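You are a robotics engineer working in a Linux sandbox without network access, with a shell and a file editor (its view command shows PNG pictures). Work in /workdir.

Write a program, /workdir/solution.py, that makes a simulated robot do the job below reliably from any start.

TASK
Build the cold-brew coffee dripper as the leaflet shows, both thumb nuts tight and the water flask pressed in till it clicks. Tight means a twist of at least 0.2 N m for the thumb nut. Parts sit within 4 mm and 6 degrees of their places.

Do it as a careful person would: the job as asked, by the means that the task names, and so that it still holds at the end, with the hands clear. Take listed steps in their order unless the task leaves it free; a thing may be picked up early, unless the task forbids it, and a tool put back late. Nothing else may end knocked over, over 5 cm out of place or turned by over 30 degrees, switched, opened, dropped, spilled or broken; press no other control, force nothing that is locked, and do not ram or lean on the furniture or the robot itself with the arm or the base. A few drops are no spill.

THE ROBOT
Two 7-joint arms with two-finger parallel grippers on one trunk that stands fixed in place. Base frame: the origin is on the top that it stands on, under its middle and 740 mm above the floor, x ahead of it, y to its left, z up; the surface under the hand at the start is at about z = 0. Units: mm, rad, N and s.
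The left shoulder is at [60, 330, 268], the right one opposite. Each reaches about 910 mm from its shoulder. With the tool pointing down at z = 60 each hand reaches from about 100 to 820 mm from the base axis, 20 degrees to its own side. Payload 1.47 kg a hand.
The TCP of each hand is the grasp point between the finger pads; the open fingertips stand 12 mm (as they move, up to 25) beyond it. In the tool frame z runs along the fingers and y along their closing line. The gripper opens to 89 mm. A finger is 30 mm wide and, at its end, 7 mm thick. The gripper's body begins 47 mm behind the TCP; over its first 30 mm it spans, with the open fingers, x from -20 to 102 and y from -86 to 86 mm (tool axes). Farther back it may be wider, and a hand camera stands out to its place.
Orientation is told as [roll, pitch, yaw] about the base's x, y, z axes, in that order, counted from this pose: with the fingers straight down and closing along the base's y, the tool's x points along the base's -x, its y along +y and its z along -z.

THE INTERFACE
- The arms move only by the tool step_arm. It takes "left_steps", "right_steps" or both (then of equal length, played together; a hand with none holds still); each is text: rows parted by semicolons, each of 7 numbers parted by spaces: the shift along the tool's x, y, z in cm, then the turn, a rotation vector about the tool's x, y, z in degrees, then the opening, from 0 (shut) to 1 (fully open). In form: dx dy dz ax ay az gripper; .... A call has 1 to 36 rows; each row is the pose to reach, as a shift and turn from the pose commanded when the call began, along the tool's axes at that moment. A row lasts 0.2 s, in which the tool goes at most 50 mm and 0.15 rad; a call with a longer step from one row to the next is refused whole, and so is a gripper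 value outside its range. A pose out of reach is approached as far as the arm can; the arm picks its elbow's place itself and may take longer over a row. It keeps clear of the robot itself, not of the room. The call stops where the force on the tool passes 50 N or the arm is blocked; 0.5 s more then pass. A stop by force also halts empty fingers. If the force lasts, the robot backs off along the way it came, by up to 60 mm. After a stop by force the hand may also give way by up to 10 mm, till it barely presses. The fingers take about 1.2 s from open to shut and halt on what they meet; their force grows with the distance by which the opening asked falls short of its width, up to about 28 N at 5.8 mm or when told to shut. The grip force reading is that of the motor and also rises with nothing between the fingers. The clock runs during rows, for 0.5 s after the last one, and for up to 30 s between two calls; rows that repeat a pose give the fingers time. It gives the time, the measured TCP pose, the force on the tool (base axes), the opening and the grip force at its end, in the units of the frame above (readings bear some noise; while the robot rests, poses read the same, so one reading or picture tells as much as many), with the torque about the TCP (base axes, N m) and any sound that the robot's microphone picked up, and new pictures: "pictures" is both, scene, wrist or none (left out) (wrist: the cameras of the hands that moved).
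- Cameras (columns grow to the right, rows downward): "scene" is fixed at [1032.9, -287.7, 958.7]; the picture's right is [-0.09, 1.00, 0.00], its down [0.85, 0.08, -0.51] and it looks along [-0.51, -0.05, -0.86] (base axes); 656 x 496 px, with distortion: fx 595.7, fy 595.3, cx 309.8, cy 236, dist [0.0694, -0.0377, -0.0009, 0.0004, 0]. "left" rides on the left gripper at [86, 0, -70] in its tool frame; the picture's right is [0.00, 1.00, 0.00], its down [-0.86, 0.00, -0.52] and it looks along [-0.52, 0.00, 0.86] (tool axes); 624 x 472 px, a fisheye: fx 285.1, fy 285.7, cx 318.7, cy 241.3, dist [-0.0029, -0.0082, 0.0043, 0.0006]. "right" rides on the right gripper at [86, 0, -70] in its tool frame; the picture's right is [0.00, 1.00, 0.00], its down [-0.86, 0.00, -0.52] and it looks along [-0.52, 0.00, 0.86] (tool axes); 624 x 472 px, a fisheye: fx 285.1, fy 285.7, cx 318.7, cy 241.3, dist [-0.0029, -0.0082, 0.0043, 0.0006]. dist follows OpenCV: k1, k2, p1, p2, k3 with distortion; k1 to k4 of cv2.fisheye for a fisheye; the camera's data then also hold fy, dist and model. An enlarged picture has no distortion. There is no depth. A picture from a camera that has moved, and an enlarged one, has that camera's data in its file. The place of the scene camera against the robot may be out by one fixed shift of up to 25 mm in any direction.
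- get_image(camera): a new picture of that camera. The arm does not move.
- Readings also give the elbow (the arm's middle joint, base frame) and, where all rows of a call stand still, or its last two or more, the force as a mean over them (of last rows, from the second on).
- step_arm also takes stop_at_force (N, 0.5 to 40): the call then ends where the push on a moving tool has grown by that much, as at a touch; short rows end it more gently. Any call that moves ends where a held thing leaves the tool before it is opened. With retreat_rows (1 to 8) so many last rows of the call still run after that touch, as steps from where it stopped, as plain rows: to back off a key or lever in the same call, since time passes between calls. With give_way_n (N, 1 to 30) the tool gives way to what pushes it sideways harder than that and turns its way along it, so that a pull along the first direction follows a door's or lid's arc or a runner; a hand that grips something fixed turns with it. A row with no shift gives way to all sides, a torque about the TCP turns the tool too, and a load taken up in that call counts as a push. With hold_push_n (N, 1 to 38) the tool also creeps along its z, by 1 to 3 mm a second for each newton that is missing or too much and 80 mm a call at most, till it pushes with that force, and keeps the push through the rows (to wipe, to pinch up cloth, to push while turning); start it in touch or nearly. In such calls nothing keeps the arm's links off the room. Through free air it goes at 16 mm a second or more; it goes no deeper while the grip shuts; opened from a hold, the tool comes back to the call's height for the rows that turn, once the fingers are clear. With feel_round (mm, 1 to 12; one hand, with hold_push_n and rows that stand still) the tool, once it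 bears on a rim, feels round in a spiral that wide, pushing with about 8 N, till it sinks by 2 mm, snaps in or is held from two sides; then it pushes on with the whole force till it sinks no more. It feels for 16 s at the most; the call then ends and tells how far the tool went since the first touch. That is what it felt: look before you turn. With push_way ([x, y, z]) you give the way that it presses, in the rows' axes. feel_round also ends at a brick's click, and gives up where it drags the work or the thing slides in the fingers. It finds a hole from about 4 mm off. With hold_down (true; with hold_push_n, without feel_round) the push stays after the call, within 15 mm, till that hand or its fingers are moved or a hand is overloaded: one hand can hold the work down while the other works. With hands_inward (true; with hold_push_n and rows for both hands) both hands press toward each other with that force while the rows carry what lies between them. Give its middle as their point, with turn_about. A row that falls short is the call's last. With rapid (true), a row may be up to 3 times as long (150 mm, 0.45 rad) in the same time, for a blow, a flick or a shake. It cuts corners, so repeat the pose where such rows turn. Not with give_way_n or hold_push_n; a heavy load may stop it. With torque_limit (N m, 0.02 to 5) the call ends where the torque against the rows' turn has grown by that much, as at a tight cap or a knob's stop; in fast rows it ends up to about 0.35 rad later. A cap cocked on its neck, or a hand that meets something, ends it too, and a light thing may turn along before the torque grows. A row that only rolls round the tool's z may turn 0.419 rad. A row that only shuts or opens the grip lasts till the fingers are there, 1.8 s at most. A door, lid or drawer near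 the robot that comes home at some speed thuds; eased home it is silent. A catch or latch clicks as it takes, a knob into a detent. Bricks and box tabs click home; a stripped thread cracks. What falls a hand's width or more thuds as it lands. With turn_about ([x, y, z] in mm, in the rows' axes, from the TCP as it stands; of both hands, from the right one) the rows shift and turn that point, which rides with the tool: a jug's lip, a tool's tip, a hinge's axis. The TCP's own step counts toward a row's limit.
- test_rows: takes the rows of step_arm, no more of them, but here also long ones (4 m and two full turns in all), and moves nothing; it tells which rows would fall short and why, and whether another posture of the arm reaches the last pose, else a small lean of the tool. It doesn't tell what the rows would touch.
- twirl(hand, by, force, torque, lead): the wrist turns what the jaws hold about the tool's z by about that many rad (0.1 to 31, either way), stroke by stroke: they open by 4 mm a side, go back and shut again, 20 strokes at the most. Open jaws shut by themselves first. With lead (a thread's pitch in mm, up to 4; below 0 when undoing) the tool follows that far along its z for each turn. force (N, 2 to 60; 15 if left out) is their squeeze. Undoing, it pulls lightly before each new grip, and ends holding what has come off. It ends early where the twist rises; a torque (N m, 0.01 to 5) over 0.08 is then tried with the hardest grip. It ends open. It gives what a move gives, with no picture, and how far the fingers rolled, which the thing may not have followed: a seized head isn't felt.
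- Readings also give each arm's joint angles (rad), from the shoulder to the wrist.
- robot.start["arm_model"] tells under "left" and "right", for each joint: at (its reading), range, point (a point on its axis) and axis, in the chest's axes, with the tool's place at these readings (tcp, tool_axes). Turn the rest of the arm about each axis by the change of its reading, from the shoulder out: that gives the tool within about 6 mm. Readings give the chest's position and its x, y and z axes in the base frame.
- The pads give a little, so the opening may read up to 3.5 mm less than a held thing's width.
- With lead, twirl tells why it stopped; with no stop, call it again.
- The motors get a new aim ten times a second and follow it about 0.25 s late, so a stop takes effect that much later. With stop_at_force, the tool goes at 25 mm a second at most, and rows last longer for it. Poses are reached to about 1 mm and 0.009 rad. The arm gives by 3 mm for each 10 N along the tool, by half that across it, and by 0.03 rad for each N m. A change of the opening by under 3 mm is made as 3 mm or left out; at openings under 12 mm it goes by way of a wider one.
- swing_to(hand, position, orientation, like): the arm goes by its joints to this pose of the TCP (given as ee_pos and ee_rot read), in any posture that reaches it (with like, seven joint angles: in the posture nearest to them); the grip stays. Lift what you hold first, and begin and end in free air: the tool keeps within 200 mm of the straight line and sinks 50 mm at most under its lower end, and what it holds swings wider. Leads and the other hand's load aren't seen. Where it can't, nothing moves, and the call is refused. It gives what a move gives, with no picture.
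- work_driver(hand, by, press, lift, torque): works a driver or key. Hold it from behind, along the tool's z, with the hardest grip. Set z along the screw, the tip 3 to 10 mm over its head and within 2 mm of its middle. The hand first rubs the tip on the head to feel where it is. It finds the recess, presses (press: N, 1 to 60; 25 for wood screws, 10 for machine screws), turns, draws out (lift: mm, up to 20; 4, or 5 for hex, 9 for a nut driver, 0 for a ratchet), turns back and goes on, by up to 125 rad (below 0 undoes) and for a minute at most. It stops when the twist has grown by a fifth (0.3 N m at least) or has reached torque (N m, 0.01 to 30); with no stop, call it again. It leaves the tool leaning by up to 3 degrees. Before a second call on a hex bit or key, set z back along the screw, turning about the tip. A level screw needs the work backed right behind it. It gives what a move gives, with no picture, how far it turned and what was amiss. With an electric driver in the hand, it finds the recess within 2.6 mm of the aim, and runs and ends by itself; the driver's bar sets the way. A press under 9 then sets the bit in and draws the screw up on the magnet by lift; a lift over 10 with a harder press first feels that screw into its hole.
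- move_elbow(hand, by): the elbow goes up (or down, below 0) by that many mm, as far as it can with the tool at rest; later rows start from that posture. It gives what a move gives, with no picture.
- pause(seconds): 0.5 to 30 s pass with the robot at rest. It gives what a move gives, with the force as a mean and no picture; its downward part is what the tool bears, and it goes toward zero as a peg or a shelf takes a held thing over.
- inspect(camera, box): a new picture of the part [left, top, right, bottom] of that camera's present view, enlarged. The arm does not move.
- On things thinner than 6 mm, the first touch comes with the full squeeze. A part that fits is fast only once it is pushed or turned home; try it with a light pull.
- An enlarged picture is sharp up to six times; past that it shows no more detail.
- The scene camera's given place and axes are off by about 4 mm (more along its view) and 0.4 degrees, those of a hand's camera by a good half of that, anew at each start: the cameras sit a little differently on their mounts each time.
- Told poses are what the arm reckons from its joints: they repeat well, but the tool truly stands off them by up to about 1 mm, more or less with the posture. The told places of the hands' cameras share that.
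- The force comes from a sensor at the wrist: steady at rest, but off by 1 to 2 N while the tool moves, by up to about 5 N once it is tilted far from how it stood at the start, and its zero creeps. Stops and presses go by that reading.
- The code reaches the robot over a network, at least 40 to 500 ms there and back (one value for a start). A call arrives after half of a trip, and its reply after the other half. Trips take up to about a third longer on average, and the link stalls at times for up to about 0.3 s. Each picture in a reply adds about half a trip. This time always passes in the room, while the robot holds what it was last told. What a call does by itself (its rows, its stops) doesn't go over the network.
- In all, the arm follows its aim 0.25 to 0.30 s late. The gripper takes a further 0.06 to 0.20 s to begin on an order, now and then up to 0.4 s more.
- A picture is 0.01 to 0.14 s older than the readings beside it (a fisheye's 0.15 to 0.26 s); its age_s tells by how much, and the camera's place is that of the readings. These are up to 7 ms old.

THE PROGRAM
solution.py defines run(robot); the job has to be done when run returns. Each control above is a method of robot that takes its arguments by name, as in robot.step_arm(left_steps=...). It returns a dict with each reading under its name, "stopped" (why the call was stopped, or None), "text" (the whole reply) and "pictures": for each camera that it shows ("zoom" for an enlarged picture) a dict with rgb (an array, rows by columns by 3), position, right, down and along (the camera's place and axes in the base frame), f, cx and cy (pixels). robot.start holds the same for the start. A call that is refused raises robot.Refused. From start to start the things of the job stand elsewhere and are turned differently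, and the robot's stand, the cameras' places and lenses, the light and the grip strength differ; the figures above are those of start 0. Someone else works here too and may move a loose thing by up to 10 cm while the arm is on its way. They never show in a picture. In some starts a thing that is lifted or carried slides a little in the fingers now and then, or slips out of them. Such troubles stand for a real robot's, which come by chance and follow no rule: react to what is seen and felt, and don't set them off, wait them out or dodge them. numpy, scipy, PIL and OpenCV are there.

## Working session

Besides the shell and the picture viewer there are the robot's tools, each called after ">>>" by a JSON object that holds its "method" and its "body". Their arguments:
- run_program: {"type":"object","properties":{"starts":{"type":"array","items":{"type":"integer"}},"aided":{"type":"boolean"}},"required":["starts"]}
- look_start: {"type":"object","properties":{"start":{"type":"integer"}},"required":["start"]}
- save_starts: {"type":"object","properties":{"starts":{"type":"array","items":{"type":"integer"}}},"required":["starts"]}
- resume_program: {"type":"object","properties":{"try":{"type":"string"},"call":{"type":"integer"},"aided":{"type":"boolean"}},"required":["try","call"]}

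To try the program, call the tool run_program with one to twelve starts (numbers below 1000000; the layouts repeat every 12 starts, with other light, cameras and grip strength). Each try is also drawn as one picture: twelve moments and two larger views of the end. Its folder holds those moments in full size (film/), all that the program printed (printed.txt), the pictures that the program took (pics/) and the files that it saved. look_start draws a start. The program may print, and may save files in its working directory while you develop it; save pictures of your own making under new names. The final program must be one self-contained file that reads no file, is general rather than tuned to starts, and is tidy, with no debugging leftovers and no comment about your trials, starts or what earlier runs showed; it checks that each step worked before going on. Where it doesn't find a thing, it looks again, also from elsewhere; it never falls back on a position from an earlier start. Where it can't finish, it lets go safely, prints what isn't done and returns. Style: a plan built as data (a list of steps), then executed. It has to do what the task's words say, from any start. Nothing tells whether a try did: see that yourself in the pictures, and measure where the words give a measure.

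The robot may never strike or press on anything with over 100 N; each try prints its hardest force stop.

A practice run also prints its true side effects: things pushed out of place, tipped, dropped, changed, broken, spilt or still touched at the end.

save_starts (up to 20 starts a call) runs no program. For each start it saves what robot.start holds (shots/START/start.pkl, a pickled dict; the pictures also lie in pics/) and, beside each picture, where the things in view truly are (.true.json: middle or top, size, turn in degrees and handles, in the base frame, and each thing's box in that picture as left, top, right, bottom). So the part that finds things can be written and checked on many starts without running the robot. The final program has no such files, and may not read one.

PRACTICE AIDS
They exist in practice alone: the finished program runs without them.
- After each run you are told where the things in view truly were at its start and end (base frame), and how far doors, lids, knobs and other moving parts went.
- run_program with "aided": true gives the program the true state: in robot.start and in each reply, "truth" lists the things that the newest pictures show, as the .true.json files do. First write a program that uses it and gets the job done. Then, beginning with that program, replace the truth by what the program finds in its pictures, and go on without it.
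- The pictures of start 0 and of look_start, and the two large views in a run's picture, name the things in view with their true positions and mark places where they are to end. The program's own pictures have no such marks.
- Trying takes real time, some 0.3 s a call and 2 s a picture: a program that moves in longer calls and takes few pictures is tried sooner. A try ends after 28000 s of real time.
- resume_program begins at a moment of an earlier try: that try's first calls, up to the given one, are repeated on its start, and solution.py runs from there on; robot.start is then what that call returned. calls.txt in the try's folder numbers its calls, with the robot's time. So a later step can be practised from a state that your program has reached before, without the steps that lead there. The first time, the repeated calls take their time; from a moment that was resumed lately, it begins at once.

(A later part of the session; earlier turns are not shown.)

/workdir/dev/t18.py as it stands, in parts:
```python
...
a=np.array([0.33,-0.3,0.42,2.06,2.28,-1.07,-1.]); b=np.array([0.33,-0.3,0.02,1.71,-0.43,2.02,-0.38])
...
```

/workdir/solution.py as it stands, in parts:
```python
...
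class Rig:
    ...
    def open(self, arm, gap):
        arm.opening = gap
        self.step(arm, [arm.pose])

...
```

>>> {"method": "run_program", "body": {"starts": [165,160,1014,1019]}}

```text
start 165: the program ran to its end; ended at 1657 s after 754 calls; force stops 0; side effects: none; picture: runs/045_start165/film.png
truly, at the start (base frame, mm): stepped post middle [438.0, -184.0, 27.0], turned 55.0 degrees; stepped post middle [484.0, -138.0, 27.0], turned 55.0 degrees; small carafe middle [137.0, -255.0, 42.0], turned -99.0 degrees; wide shelf middle [509.0, -396.0, 24.0], turned -135.0 degrees; grounds glass middle [157.0, 156.0, 28.0], turned 46.0 degrees; drip sieve middle [340.0, 29.0, 31.0], turned 12.0 degrees; narrow shelf middle [587.0, -474.0, 24.0], turned -135.0 degrees; drip valve middle [255.0, 9.0, 34.0], turned -139.0 degrees; flask lid middle [78.0, -183.0, 20.0], turned -169.0 degrees; thumb nut middle [774.0, -427.0, 8.0], turned 11.0 degrees; thumb nut middle [607.0, -149.0, 8.0], turned 83.0 degrees; water flask middle [306.0, -76.0, 40.0], turned -53.0 degrees; dripper parts board middle [396.0, -226.0, 20.0], turned 135.0 degrees; dripper plinth middle [354.0, -269.0, 30.0], turned 135.0 degrees
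truly, at the end (base frame, mm): stepped post middle [407.0, -322.0, 142.0], turned -138.0 degrees; stepped post middle [300.0, -216.0, 142.0], turned -137.0 degrees; small carafe middle [354.0, -269.0, 84.0], turned -100.0 degrees; wide shelf middle [354.0, -269.0, 146.0], turned 135.0 degrees; grounds glass middle [354.0, -269.0, 164.0], turned -134.0 degrees; drip sieve middle [356.0, -268.0, 194.0], turned -17.0 degrees; narrow shelf middle [354.0, -269.0, 246.0], turned -45.0 degrees; drip valve middle [354.0, -269.0, 246.0], turned -173.0 degrees; flask lid middle [353.0, -268.0, 348.0], turned -154.0 degrees; thumb nut middle [407.0, -322.0, 259.0], turned -7.0 degrees; thumb nut middle [300.0, -216.0, 259.0], turned 176.0 degrees; water flask middle [354.0, -269.0, 298.0], turned 79.0 degrees; water filter funnel middle [-28.0, -933.0, 339.0], turned -135.0 degrees; dripper leaflet middle [348.0, -666.0, 133.0], turned 140.0 degrees; filter jug middle [-10.0, -915.0, 235.0], turned -135.0 degrees
The dripper is built.

start 160: the program ran to its end; ended at 1411 s after 717 calls; force stops 0; side effects: none; picture: runs/045_start160/film.png
truly, at the start (base frame, mm): stepped post middle [438.0, -184.0, 27.0], turned 57.0 degrees; stepped post middle [484.0, -138.0, 27.0], turned 57.0 degrees; small carafe middle [116.0, -227.0, 44.0], turned -127.0 degrees; wide shelf middle [509.0, -396.0, 24.0], turned -135.0 degrees; grounds glass middle [274.0, -109.0, 46.0], turned -136.0 degrees; drip sieve middle [368.0, 2.0, 31.0], turned -92.0 degrees; narrow shelf middle [587.0, -474.0, 24.0], turned -135.0 degrees; drip valve middle [177.0, 117.0, 23.0], turned 128.0 degrees; flask lid middle [113.0, -85.0, 26.0], turned 135.0 degrees;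 thumb nut middle [708.0, -371.0, 19.0], turned -97.0 degrees; thumb nut middle [714.0, -457.0, 8.0], turned 50.0 degrees; water flask middle [197.0, -146.0, 40.0], turned -146.0 degrees; dripper leaflet middle [404.0, -712.0, 133.0], turned 123.0 degrees; dripper parts board middle [396.0, -226.0, 20.0], turned 135.0 degrees; dripper plinth middle [354.0, -269.0, 30.0], turned 135.0 degrees
truly, at the end (base frame, mm): stepped post middle [301.0, -216.0, 142.0], turned -137.0 degrees; stepped post middle [407.0, -321.0, 142.0], turned -137.0 degrees; small carafe middle [354.0, -269.0, 84.0], turned -162.0 degrees; wide shelf middle [354.0, -269.0, 146.0], turned 135.0 degrees; grounds glass middle [354.0, -268.0, 164.0], turned -136.0 degrees; drip sieve middle [356.0, -267.0, 194.0], turned -122.0 degrees; narrow shelf middle [354.0, -268.0, 246.0], turned -45.0 degrees; drip valve middle [355.0, -269.0, 246.0], turned 67.0 degrees; flask lid middle [355.0, -268.0, 348.0], turned 105.0 degrees; thumb nut middle [407.0, -321.0, 259.0], turned -107.0 degrees; thumb nut middle [301.0, -216.0, 259.0], turned 70.0 degrees; water flask middle [355.0, -269.0, 298.0], turned 68.0 degrees; water filter funnel middle [-28.0, -933.0, 339.0], turned -135.0 degrees; filter jug middle [-10.0, -915.0, 235.0], turned -135.0 degrees; dripper leaflet middle [404.0, -712.0, 133.0], turned 123.0 degrees
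set in the second nut: the thumb nut slipped out of the fingers
set in the lid: the lid isn't where it was
The dripper is built.

start 1014: the program ran to its end; ended at 1362 s after 646 calls; force stops 0; side effects: none; picture: runs/045_start1014/film.png
truly, at the start (base frame, mm): stepped post middle [438.0, -184.0, 27.0], turned 48.0 degrees; stepped post middle [484.0, -138.0, 27.0], turned 48.0 degrees; small carafe middle [365.0, -20.0, 50.0], turned 44.0 degrees; wide shelf middle [509.0, -396.0, 24.0], turned -135.0 degrees; grounds glass middle [246.0, -96.0, 46.0], turned -102.0 degrees; drip sieve middle [211.0, 93.0, 31.0], turned -66.0 degrees; narrow shelf middle [587.0, -474.0, 24.0], turned -135.0 degrees; drip valve middle [120.0, -72.0, 34.0], turned -10.0 degrees; flask lid middle [71.0, -160.0, 22.0], turned -39.0 degrees; thumb nut middle [646.0, -245.0, 19.0], turned -39.0 degrees; thumb nut middle [712.0, -287.0, 12.0], turned 155.0 degrees; water flask middle [167.0, -241.0, 40.0], turned -116.0 degrees; dripper leaflet middle [440.0, -704.0, 133.0], turned 137.0 degrees; dripper parts board middle [396.0, -226.0, 20.0], turned 135.0 degrees; dripper plinth middle [354.0, -269.0, 30.0], turned 135.0 degrees
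truly, at the end (base frame, mm): stepped post middle [301.0, -216.0, 142.0], turned -137.0 degrees; stepped post middle [407.0, -322.0, 142.0], turned -138.0 degrees; small carafe middle [353.0, -269.0, 84.0], turned 89.0 degrees; wide shelf middle [353.0, -268.0, 146.0], turned 135.0 degrees; grounds glass middle [354.0, -269.0, 164.0], turned -147.0 degrees; drip sieve middle [355.0, -269.0, 194.0], turned -126.0 degrees; narrow shelf middle [354.0, -268.0, 246.0], turned -45.0 degrees; drip valve middle [354.0, -269.0, 246.0], turned 5.0 degrees; flask lid middle [355.0, -269.0, 348.0], turned 35.0 degrees; thumb nut middle [301.0, -216.0, 259.0], turned -49.0 degrees; thumb nut middle [407.0, -322.0, 259.0], turned -73.0 degrees; water flask middle [354.0, -269.0, 298.0], turned 14.0 degrees; filter jug middle [-10.0, -915.0, 235.0], turned -135.0 degrees
The dripper is built.

start 1019: the program ran to its end; ended at 1402 s after 672 calls; force stops 0; side effects: none; picture: runs/045_start1019/film.png
truly, at the start (base frame, mm): stepped post middle [438.0, -184.0, 27.0], turned 56.0 degrees; stepped post middle [484.0, -138.0, 27.0], turned 56.0 degrees; small carafe middle [105.0, -212.0, 45.0], turned 21.0 degrees; wide shelf middle [509.0, -396.0, 24.0], turned -135.0 degrees; grounds glass middle [279.0, -110.0, 46.0], turned -125.0 degrees; drip sieve middle [368.0, 11.0, 31.0], turned 165.0 degrees; narrow shelf middle [587.0, -474.0, 24.0], turned -135.0 degrees; drip valve middle [135.0, 67.0, 17.0], turned 49.0 degrees; flask lid middle [79.0, -106.0, 26.0], turned -17.0 degrees; thumb nut middle [693.0, -492.0, 8.0], turned -125.0 degrees; thumb nut middle [620.0, -567.0, 8.0], turned -145.0 degrees; water flask middle [191.0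, -309.0, 32.0], turned -149.0 degrees; dripper parts board middle [396.0, -226.0, 20.0], turned 135.0 degrees; dripper leaflet middle [349.0, -678.0, 133.0], turned 147.0 degrees; dripper plinth middle [354.0, -269.0, 30.0], turned 135.0 degrees
truly, at the end (base frame, mm): stepped post middle [407.0, -322.0, 142.0], turned -137.0 degrees; stepped post middle [301.0, -216.0, 142.0], turned -137.0 degrees; small carafe middle [354.0, -267.0, 84.0], turned 3.0 degrees; wide shelf middle [354.0, -269.0, 146.0], turned 135.0 degrees; grounds glass middle [354.0, -269.0, 164.0], turned -155.0 degrees; drip sieve middle [355.0, -268.0, 194.0], turned 135.0 degrees; narrow shelf middle [354.0, -268.0, 246.0], turned -45.0 degrees; drip valve middle [354.0, -268.0, 246.0], turned 130.0 degrees; flask lid middle [355.0, -267.0, 348.0], turned -77.0 degrees; thumb nut middle [301.0, -216.0, 259.0], turned -106.0 degrees; thumb nut middle [407.0, -322.0, 259.0], turned -139.0 degrees; water flask middle [354.0, -268.0, 298.0], turned -130.0 degrees; filter jug middle [-10.0, -915.0, 235.0], turned -135.0 degrees; dripper leaflet middle [349.0, -678.0, 133.0], turned 147.0 degrees
The dripper is built.
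```

```bash
cd /workdir; for s in 165 160 1014 1019; do echo == $s; grep -n -i -E "leant|hardest press|blocked|SETBACK|torque asked|snap|click" runs/045_start$s/log.txt | cut -c1-200 | head -20; done; grep -n "gather" runs/045_start165/log.txt | cut -c1-220
```

```text
== 165
502:   [524] t1116 twirl r {'by': 4.4, 'force': 15, 'torque': 0.3, 'lead': 1.25} -> [300.3, -215.4, 282.2] F[0.5, -0.3, -0.3] g41.3 the twist at the wrist rose to the torque asked for ['fingers rolled
606:   [632] t1450 twirl r {'by': 4.4, 'force': 15, 'torque': 0.3, 'lead': 1.25} -> [407.5, -321.8, 282.4] F[0.3, -0.4, -0.6] g41.3 the twist at the wrist rose to the torque asked for ['fingers rolled
618:   [644] t1479 twirl r {'by': 2.8000000000000003, 'force': 15, 'torque': 0.3, 'lead': 1.25} -> [300.4, -215.4, 283.7] F[0.4, -0.5, -0.5] g41.3 the twist at the wrist rose to the torque asked for [
698:   [718] t1599 step_arm r {'right_steps': 22, 'stop_at_force': 22} -> [354.3, -268.6, 363.3] F[0.9, -0.9, 1.8] g48.7 stopped in row 21 (right hand): the force on the tool changed by as much as was
== 160
457:   [472] t935 twirl r {'by': 4.4, 'force': 15, 'torque': 0.3, 'lead': 1.25} -> [302.1, -215.1, 283.9] F[0.4, 0.2, -0.9] g41.0 the twist at the wrist rose to the torque asked for ['fingers rolled: 
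471:SETBACK the thumb nut slipped out of the fingers 
535:   [555] t1153 twirl r {'by': 4.4, 'force': 15, 'torque': 0.3, 'lead': 1.25} -> [406.3, -321.6, 282.9] F[0.7, 0.3, -0.8] g41.0 the twist at the wrist rose to the torque asked for ['fingers rolled:
547:   [567] t1181 twirl r {'by': 2.2, 'force': 15, 'torque': 0.3, 'lead': 1.25} -> [302.1, -216.1, 284.5] F[0.3, 0.1, -0.9] g40.3 the twist at the wrist rose to the torque asked for ['fingers rolled:
624:   [638] t1293 step_arm r {'right_steps': 22, 'stop_at_force': 22} -> [353.7, -266.6, 363.4] F[0.3, 0.3, -0.2] g51.1 stopped in row 21 (right hand): the force on the tool changed by as much as was
633:SETBACK the lid isn't where it was 
== 1014
420:   [439] t869 twirl r {'by': 4.4, 'force': 15, 'torque': 0.3, 'lead': 1.25} -> [301.5, -214.7, 282.3] F[0.6, 0.2, 0.5] g41.2 the twist at the wrist rose to the torque asked for ['fingers rolled: 1
496:   [515] t1096 twirl r {'by': 4.4, 'force': 15, 'torque': 0.3, 'lead': 1.25} -> [406.9, -321.9, 282.5] F[0.7, 0.3, 0.4] g41.2 the twist at the wrist rose to the torque asked for ['fingers rolled: 
508:   [527] t1124 twirl r {'by': 2.4000000000000004, 'force': 15, 'torque': 0.3, 'lead': 1.25} -> [301.8, -215.2, 283.5] F[0.8, 0.2, 0.5] g41.2 the twist at the wrist rose to the torque asked for ['f
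600:   [610] t1297 step_arm r {'right_steps': 22, 'stop_at_force': 22} -> [354.3, -268.0, 363.8] F[0.0, -0.9, 5.5] g46.1 stopped in row 22 (right hand): the force on the tool changed by as much as was
== 1019
467:   [484] t972 twirl r {'by': 4.4, 'force': 15, 'torque': 0.3, 'lead': 1.25} -> [301.4, -216.2, 282.7] F[0.9, -0.2, 0.3] g41.2 the twist at the wrist rose to the torque asked for ['fingers rolled: 
526:   [539] t1154 twirl r {'by': 4.4, 'force': 15, 'torque': 0.3, 'lead': 1.25} -> [408.8, -319.8, 282.8] F[1.0, -0.4, 0.6] g41.2 the twist at the wrist rose to the torque asked for ['fingers rolled:
548:   [561] t1201 twirl r {'by': 3.0, 'force': 15, 'torque': 0.3, 'lead': 1.25} -> [300.2, -215.7, 283.1] F[1.1, -0.2, 1.0] g41.2 the twist at the wrist rose to the torque asked for ['fingers rolled:
641:   [636] t1346 step_arm r {'right_steps': 22, 'stop_at_force': 22} -> [355.1, -268.4, 362.7] F[0.3, 0.1, 2.4] g52.0 stopped in row 21 (right hand): the force on the tool changed by as much as was 
43:gather narrow shelf ((1.09), ([ 587., -474.,   25.])) ((0.33), ([  81., -180.,   13.]))
51:gather wide shelf ((1.02), ([ 509., -397.,   25.])) ((0.01), ([  79., -176.,   12.]))
55:gather post ((1.15), ([ 485., -138.,   27.]))
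60:gather post ((1.0), ([ 437., -184.,   28.]))
65:gather flask ((0.64), ([307., -76.,  38.]))
70:gather lid ((0.92), ([  78., -184.,   20.]))
75:gather grounds glass ((0.51), ([156., 152.,  30.])) ((0.35), ([59., -5., 41.])) ((-2.87), ([ 450., -441.,   10.])) ((-3.64), ([ 591., -483.,    4.]))
84:gather carafe ((0.51), ([ 134., -258.,   41.])) ((0.45), ([ 74., 173.,  31.])) ((0.33), ([ 771., -457.,   44.])) ((0.21), ([106.,  89.,  33.])) ((-3.01), ([ 689., -517.,   11.]))
89:gather valve ((0.91), ([254.,  10.,  35.]))
94:gather thumb nut ((1.0), ([ 607., -149.,    6.]))
99:gather thumb nut ((0.65), ([ 776., -427.,    8.]))
104:gather sieve ((0.87), ([340.,  29.,  33.])) ((0.64), ([ -25., -351.,   30.])) ((0.49), ([   6., -310.,   25.])) ((0.15), ([256., 313.,  33.])) ((0.08), ([ 98., 296.,  14.]))
```

View /workdir/runs/045_start165/film.png

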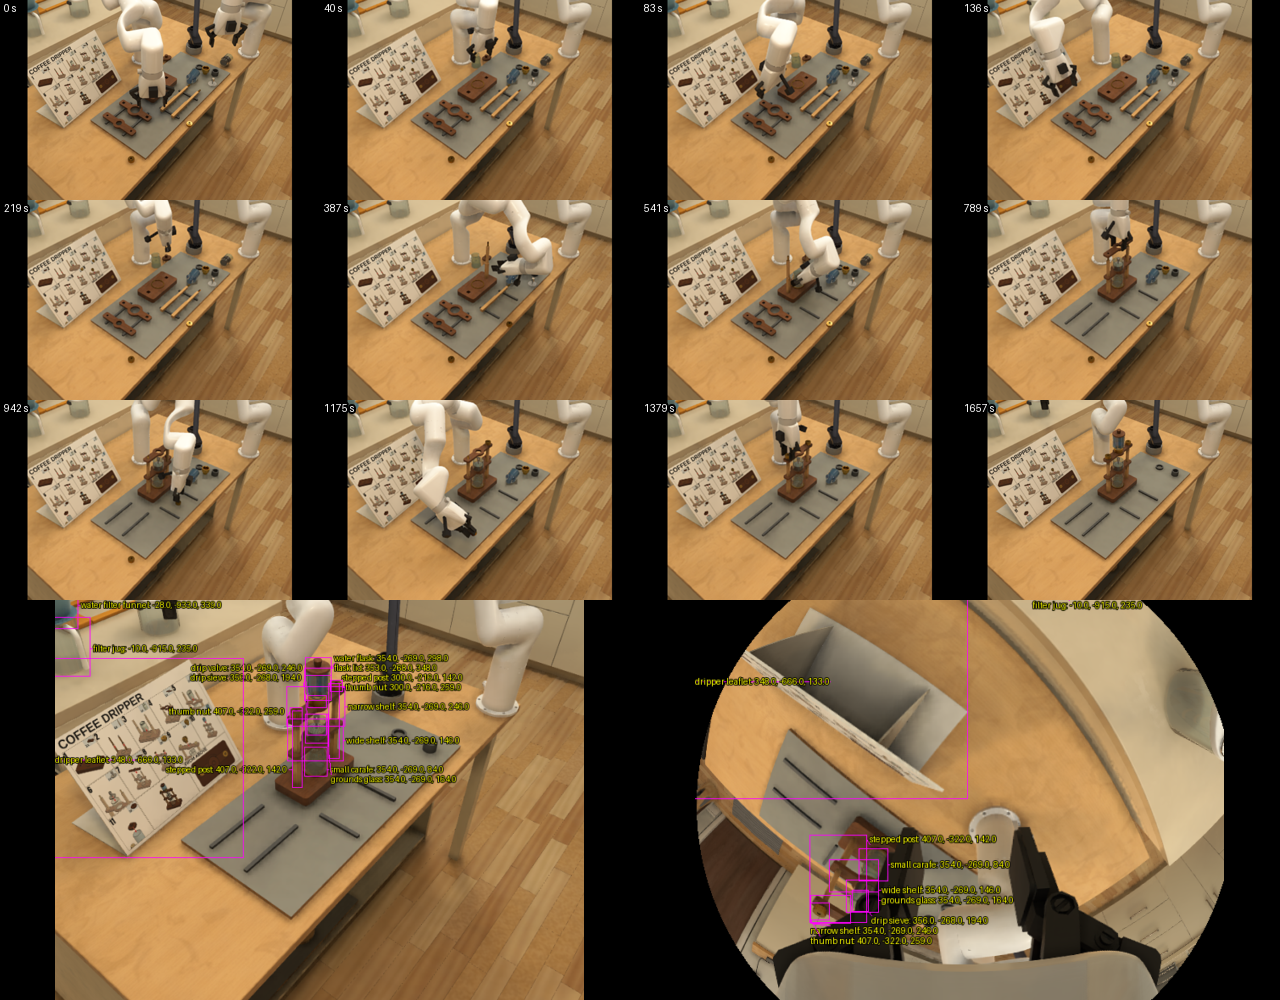

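```bash
cd /workdir; ./final.sh; wc -l solution.py; python3 -m pyflakes solution.py 2>&1 | head; grep -n -E "LOG|DEV|open\(|pickle|truth|trial|start [0-9]" solution.py | head -30; cat src/00_head.py src/90_plan.py; cat src/60_rig.py
```

```text
2607 solution.py
2607 solution.py
python3.13: No module named pyflakes
1663:    def open(self, arm, gap):
1673:            self.open(arm, gap)
2162:        self.rig.open(arm, 0)
2165:            self.rig.open(arm, visit.opening)
2185:        self.rig.open(arm, visit.opening)
2342:                self.rig.open(arm, 0)
2345:                self.rig.open(arm, min(FULL_GAP, arm.gap + 10))
"""Builds the cold-brew coffee dripper of the leaflet."""

import collections
import contextlib
import copy
import functools
import itertools
from dataclasses import dataclass

import cv2
import numpy as np
from scipy import ndimage
from scipy.sparse import csgraph
from scipy.spatial.transform import Rotation

# ---------------------------------------------------------------- the plan

POSTS = ("first post", "second post")
PLAN = [
    Survey((NARROW_SHELF, WIDE_SHELF, POST, POST, FLASK, LID, GLASS, CARAFE, VALVE, NUT, NUT, SIEVE)),
    Fit("first post", POST, ("plinth",), (SPAN, 0, 8), entry=26, gate=26),
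    Fit("second post", POST, ("plinth",), (-SPAN, 0, 8), entry=26, gate=26),
    Fit("carafe", CARAFE, ("plinth",), (0, 0, 34), entry=4, gate=4),
    Fit("wide shelf", WIDE_SHELF, POSTS, (0, 0, 121.9), entry=124, gate=100),
    Fit("grounds glass", GLASS, ("wide shelf",), (0, 0, -12), entry=22, gate=22),
    Fit("sieve", SIEVE, ("grounds glass",), (0, 0, 45.1), entry=25, gate=25),
    Fit("narrow shelf", NARROW_SHELF, POSTS, (0, 0, 221.9), entry=24, gate=24),
    Fit("first nut", NUT, POSTS[:1], (0, 0, 232), entry=14, gate=14, rest=9),
    Tighten("first nut", 0.3, "tighten the first nut"),
    Fit("second nut", NUT, POSTS[1:], (0, 0, 232), entry=14, gate=14, rest=9),
    Tighten("second nut", 0.3, "tighten the second nut"),
    Tighten("first nut", 0.3, "make sure that the first nut is still tight"),
    Fit("valve", VALVE, ("narrow shelf",), (0, 0, -18), entry=28, gate=19),
    Fit("flask", FLASK, ("valve",), (0, 0, 32), entry=14, gate=14, rest=1.5),
    Press("flask", (22, 32, 40, 50), "press the flask in"),
    Fit("lid", LID, ("flask",), (0, 0, 78), entry=7, gate=7),
]


def run(robot):
    builder = Builder(robot, PLAN)
    LOG.rig = builder.rig  #DEV
    left = builder.carry_out()
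    LOG.save()  #DEV
    print("Not done: " + "; ".join(step.title for step in left) if left else "The dripper is built.")
# ---------------------------------------------------------------- the robot


class Setback(Exception):
    """Something did not go as planned."""
    weight = 1      # how many attempts it uses up


class Lost(Setback):
    """A whole search didn't bring a thing to light."""
    weight = 7


class Knock(Setback):
    """A swinging arm met something."""


class NoWay(Setback):
    """An arm can't get to where it should."""


class Astray(Setback):
    """A thing isn't where it was thought to be."""

    def __init__(self, body, message):
        super().__init__(f"the {body.kind.name} {message}")
        self.body = body


class Arm:
    """The readings of one arm, and what its hand holds."""

    def __init__(self, side, start):
        self.side, self.reluctance = side, 0.9 * SIDES.index(side)
        self.held = self.grip = None        # a body, and its pose in the tool frame
        self.calibrated = False
        self.dead_ends = 0                  # how often in a row no way was found for it
        self.trail = collections.deque(maxlen=10)       # the latest postures that it has swung through
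        self.note(start)
        self.opening = self.gap
        options = postures(side, frame(PARKED[side], spin(2, np.pi / 2) @ POINTING_DOWN))
        self.rest = options[np.argmin(strain(side, options))]
        self.mount = inverse(self.pose) @ told_pose(start["pictures"][side])

    def note(self, reply):
        position, angles, self.joints, self.gap, self.force, self.torque = (
            np.array(reply[f"{self.side}_{name}"], float)[()]
            for name in ("ee_pos", "ee_rot", "joint angles", "finger_gap", "contact_force", "torque"))
        self.pose = frame(position, Rotation.from_euler("xyz", angles).as_matrix() @ POINTING_DOWN)
        if self.held:
            self.held.pose = self.pose @ self.grip

    def hold(self, body, pose):
        self.held, self.grip, body.pose = body, inverse(self.pose) @ pose, pose

    def rows(self, poses):
        lines = []
        for pose in poses:
            change = inverse(self.pose) @ pose
            row = [*change[:3, 3] / 10, *np.degrees(turn_vector(change[:3, :3])), min(1, self.opening / FULL_GAP)]
            lines.append(" ".join(f"{value:.4f}" for value in row))
        return {f"{self.side}_steps": "; ".join(lines)}


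class Rig:
    """The robot's controls and cameras."""

    def __init__(self, robot, bodies):
        self.robot, self.lenses = robot, robot.start["pictures"]
        self.arms = {side: Arm(side, robot.start) for side in SIDES}
        self.planner = Planner(bodies, self.arms)
        self.corrections = {camera: np.eye(4) for camera in self.lenses}
        self.greys = dict.fromkeys(self.lenses, USUAL_GREY)
        self.settled, self.sounds = True, ""

    def call(self, control, **arguments):
        reply = getattr(self.robot, control)(**arguments)
        for arm in self.arms.values():
            arm.note(reply)
        self.settled = control == "pause"
        self.sounds += " ".join(line for line in reply["text"].splitlines() if line.startswith("heard"))
        LOG.call(control, arguments, reply)  #DEV
        for arm in self.arms.values():
            if arm.held and arm.gap < arm.held.kind.grip[2] - 5:
                body, arm.held = arm.held, None
                raise Astray(body, "slipped out of the fingers")
        return reply

    def settle(self):
        if not self.settled:
            self.call("pause", seconds=0.5)

    def step(self, arm, poses, **options):
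        """Takes the tool through poses; gives the last reply."""
        for first in range(0, len(poses), 36):
            reply = self.call("step_arm", **arm.rows(poses[first:first + 36]), **options)
            if reply["stopped"]:
                break
        return reply

    def glide(self, arm, pose, pace=20.0, **options):
        """Moves the tool straight to a pose, by pace mm a row; raises a setback if it doesn't get there."""
        for _ in range(2):
            stopped = self.step(arm, straight(arm.pose, pose, pace), **options)["stopped"]
            if apart(arm.pose, pose)[0] < 3:
                return
            if stopped:
                break
        raise Setback(f"the {arm.side} hand was held up")

    def open(self, arm, gap):
        arm.opening = gap
        self.step(arm, [arm.pose])

    def withdraw(self, arm, gap=None):
        """Takes a hand straight out from among things, and then sets its opening if a gap is given."""
        poses = self.planner.retreat(arm, gap or arm.gap)
        if len(poses):
            self.step(arm, poses, stop_at_force=20)
        if gap and abs(gap - arm.gap) > 2:
            self.open(arm, gap)

    def hop(self, arm, joints):
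        """Swings an arm to a posture by the robot's own way; tells whether it got there."""
        pose = tool_pose(arm.side, joints)
        angles = Rotation.from_matrix(pose[:3, :3] @ POINTING_DOWN).as_euler("xyz")
        try:
            reply = self.call("swing_to", hand=arm.side, position=pose[:3, 3].tolist(), orientation=angles.tolist(),
                              like=joints.tolist())
        except self.robot.Refused:
            LOG.say("REFUSED", traceback.format_exc().splitlines()[-1], arm.joints, joints)  #DEV
            return False
        if reply["stopped"]:
            raise Knock(f"the {arm.side} arm was stopped ({reply['stopped']})")
        droop(arm.side, joints) > DROOPY and LOG.say("DROOP", droop(arm.side, joints))  #DEV
        np.abs(arm.joints - joints).max() > 0.3 and LOG.say("POSTURE", arm.joints, joints)  #DEV
        return np.abs(arm.joints - joints).max() < 0.6

    def swing(self, arm, goal):
        """Takes an arm to a posture, round what is in the way; the other arm is parked first."""
        if goal is not arm.rest:
            self.park(self.arms[OTHER[arm.side]])
        for bend, direct in ((1, True), (0.25, True), (0.5, False), (0.5, False)):
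            route = self.planner.route(arm, goal, direct, max(7, ROOMY - 3 - 4 * arm.dead_ends))
            if not route:
                break
            arm.trail.extend([arm.joints, *route[:-1]])
            if all(self.hop(arm, joints) for start, end in zip([arm.joints, *route], route)
                   for joints in legs(arm, start, end, bend)):
                arm.dead_ends = 0
                return
        arm.dead_ends += 1
        LOG.say("NOWAY", repr(arm.joints), repr(goal))  #DEV
        self.planner.barred.append((arm.side, tool_pose(arm.side, goal)))
        raise NoWay(f"the {arm.side} arm finds no way")

    def park(self, arm):
        if apart(arm.pose, tool_pose(arm.side, arm.rest))[0] > 10:
            self.swing(arm, arm.rest)

    def view(self, camera, picture):
        blinds = [(body.shape, body.pose, 3.0) for body in ROBOT]
        for arm in self.arms.values():
            if arm.side == camera:
                blinds.append((hand(arm.gap).shape, arm.pose, 1.2))
            else:
                blinds.append((Shape(Balls(*whole_arm(arm.side, arm.joints))), np.eye(4), 15.0))
        pose = told_pose(picture)
        if camera in self.arms:
            pose[:3, 3] = to_world(self.arms[camera].pose, self.arms[camera].mount[:3, 3])
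        v = View(picture, pose @ self.corrections[camera], blinds, self.greys[camera]); v.cam = camera; v.arms = {s: (a.pose, a.joints, a.gap) for s, a in self.arms.items()}; LOG.n += picture is not self.lenses[camera]; return v  #DEV
        return View(picture, pose @ self.corrections[camera], blinds, self.greys[camera])

    def picture(self, camera):
        self.settle()
        return self.view(camera, self.robot.get_image(camera=camera)["pictures"][camera])

    def prospect(self, camera):
        """A view without a new picture, to tell where things would show in one."""
        lens = self.lenses[camera]
        view = self.view(camera, lens)
        if camera in self.arms:
            view.camera = self.arms[camera].pose @ self.arms[camera].mount @ self.corrections[camera]
        return view

    def close_up(self, camera, points):
        """A picture that is enlarged to show some points."""
        self.settle()
        view = self.prospect(camera)
        pixels = view.project(points)
        pixels = pixels[view.contains(pixels, 0)]
        if not len(pixels):
            return self.picture(camera)
        size = np.array(view.rgb.shape[1::-1])
        half = np.minimum(np.maximum(np.ptp(pixels, axis=0) / 2 + 6, 40), (size - 2) / 2)
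        if half.max() > 215:
            return self.picture(camera)
        middle = np.clip((pixels.min(0) + pixels.max(0)) / 2, half, size - 1 - half)
        box = np.concatenate([middle - half, middle + half]).round().astype(int).tolist()
        return self.view(camera, self.robot.inspect(camera=camera, box=box)["pictures"]["zoom"])
```

```bash
cd /workdir; cat > /tmp/unused.py <<'EOF'
import ast,collections,re
src=open('/workdir/solution.py').read(); t=ast.parse(src)
defs=[]
for n in ast.walk(t):
    if isinstance(n,(ast.FunctionDef,ast.ClassDef)): defs.append(n.name)
for n in t.body:
    if isinstance(n,ast.Assign):
        for x in ast.walk(n):
            if isinstance(x,ast.Name) and isinstance(x.ctx,ast.Store): defs.append(x.id)
    if isinstance(n,(ast.Import,ast.ImportFrom)): defs+=[a.asname or a.name for a in n.names]
for d in set(defs):
    if len(re.findall(r'\b'+d+r'\b',src))<2: print('unused',d)
print(max(map(len,src.splitlines())))
EOF
python3 /tmp/unused.py; cp solution.py dev/final_046.py; mkdir -p dev/src_046; cp src/* dev/src_046/
```

```text
unused __call__
120
```

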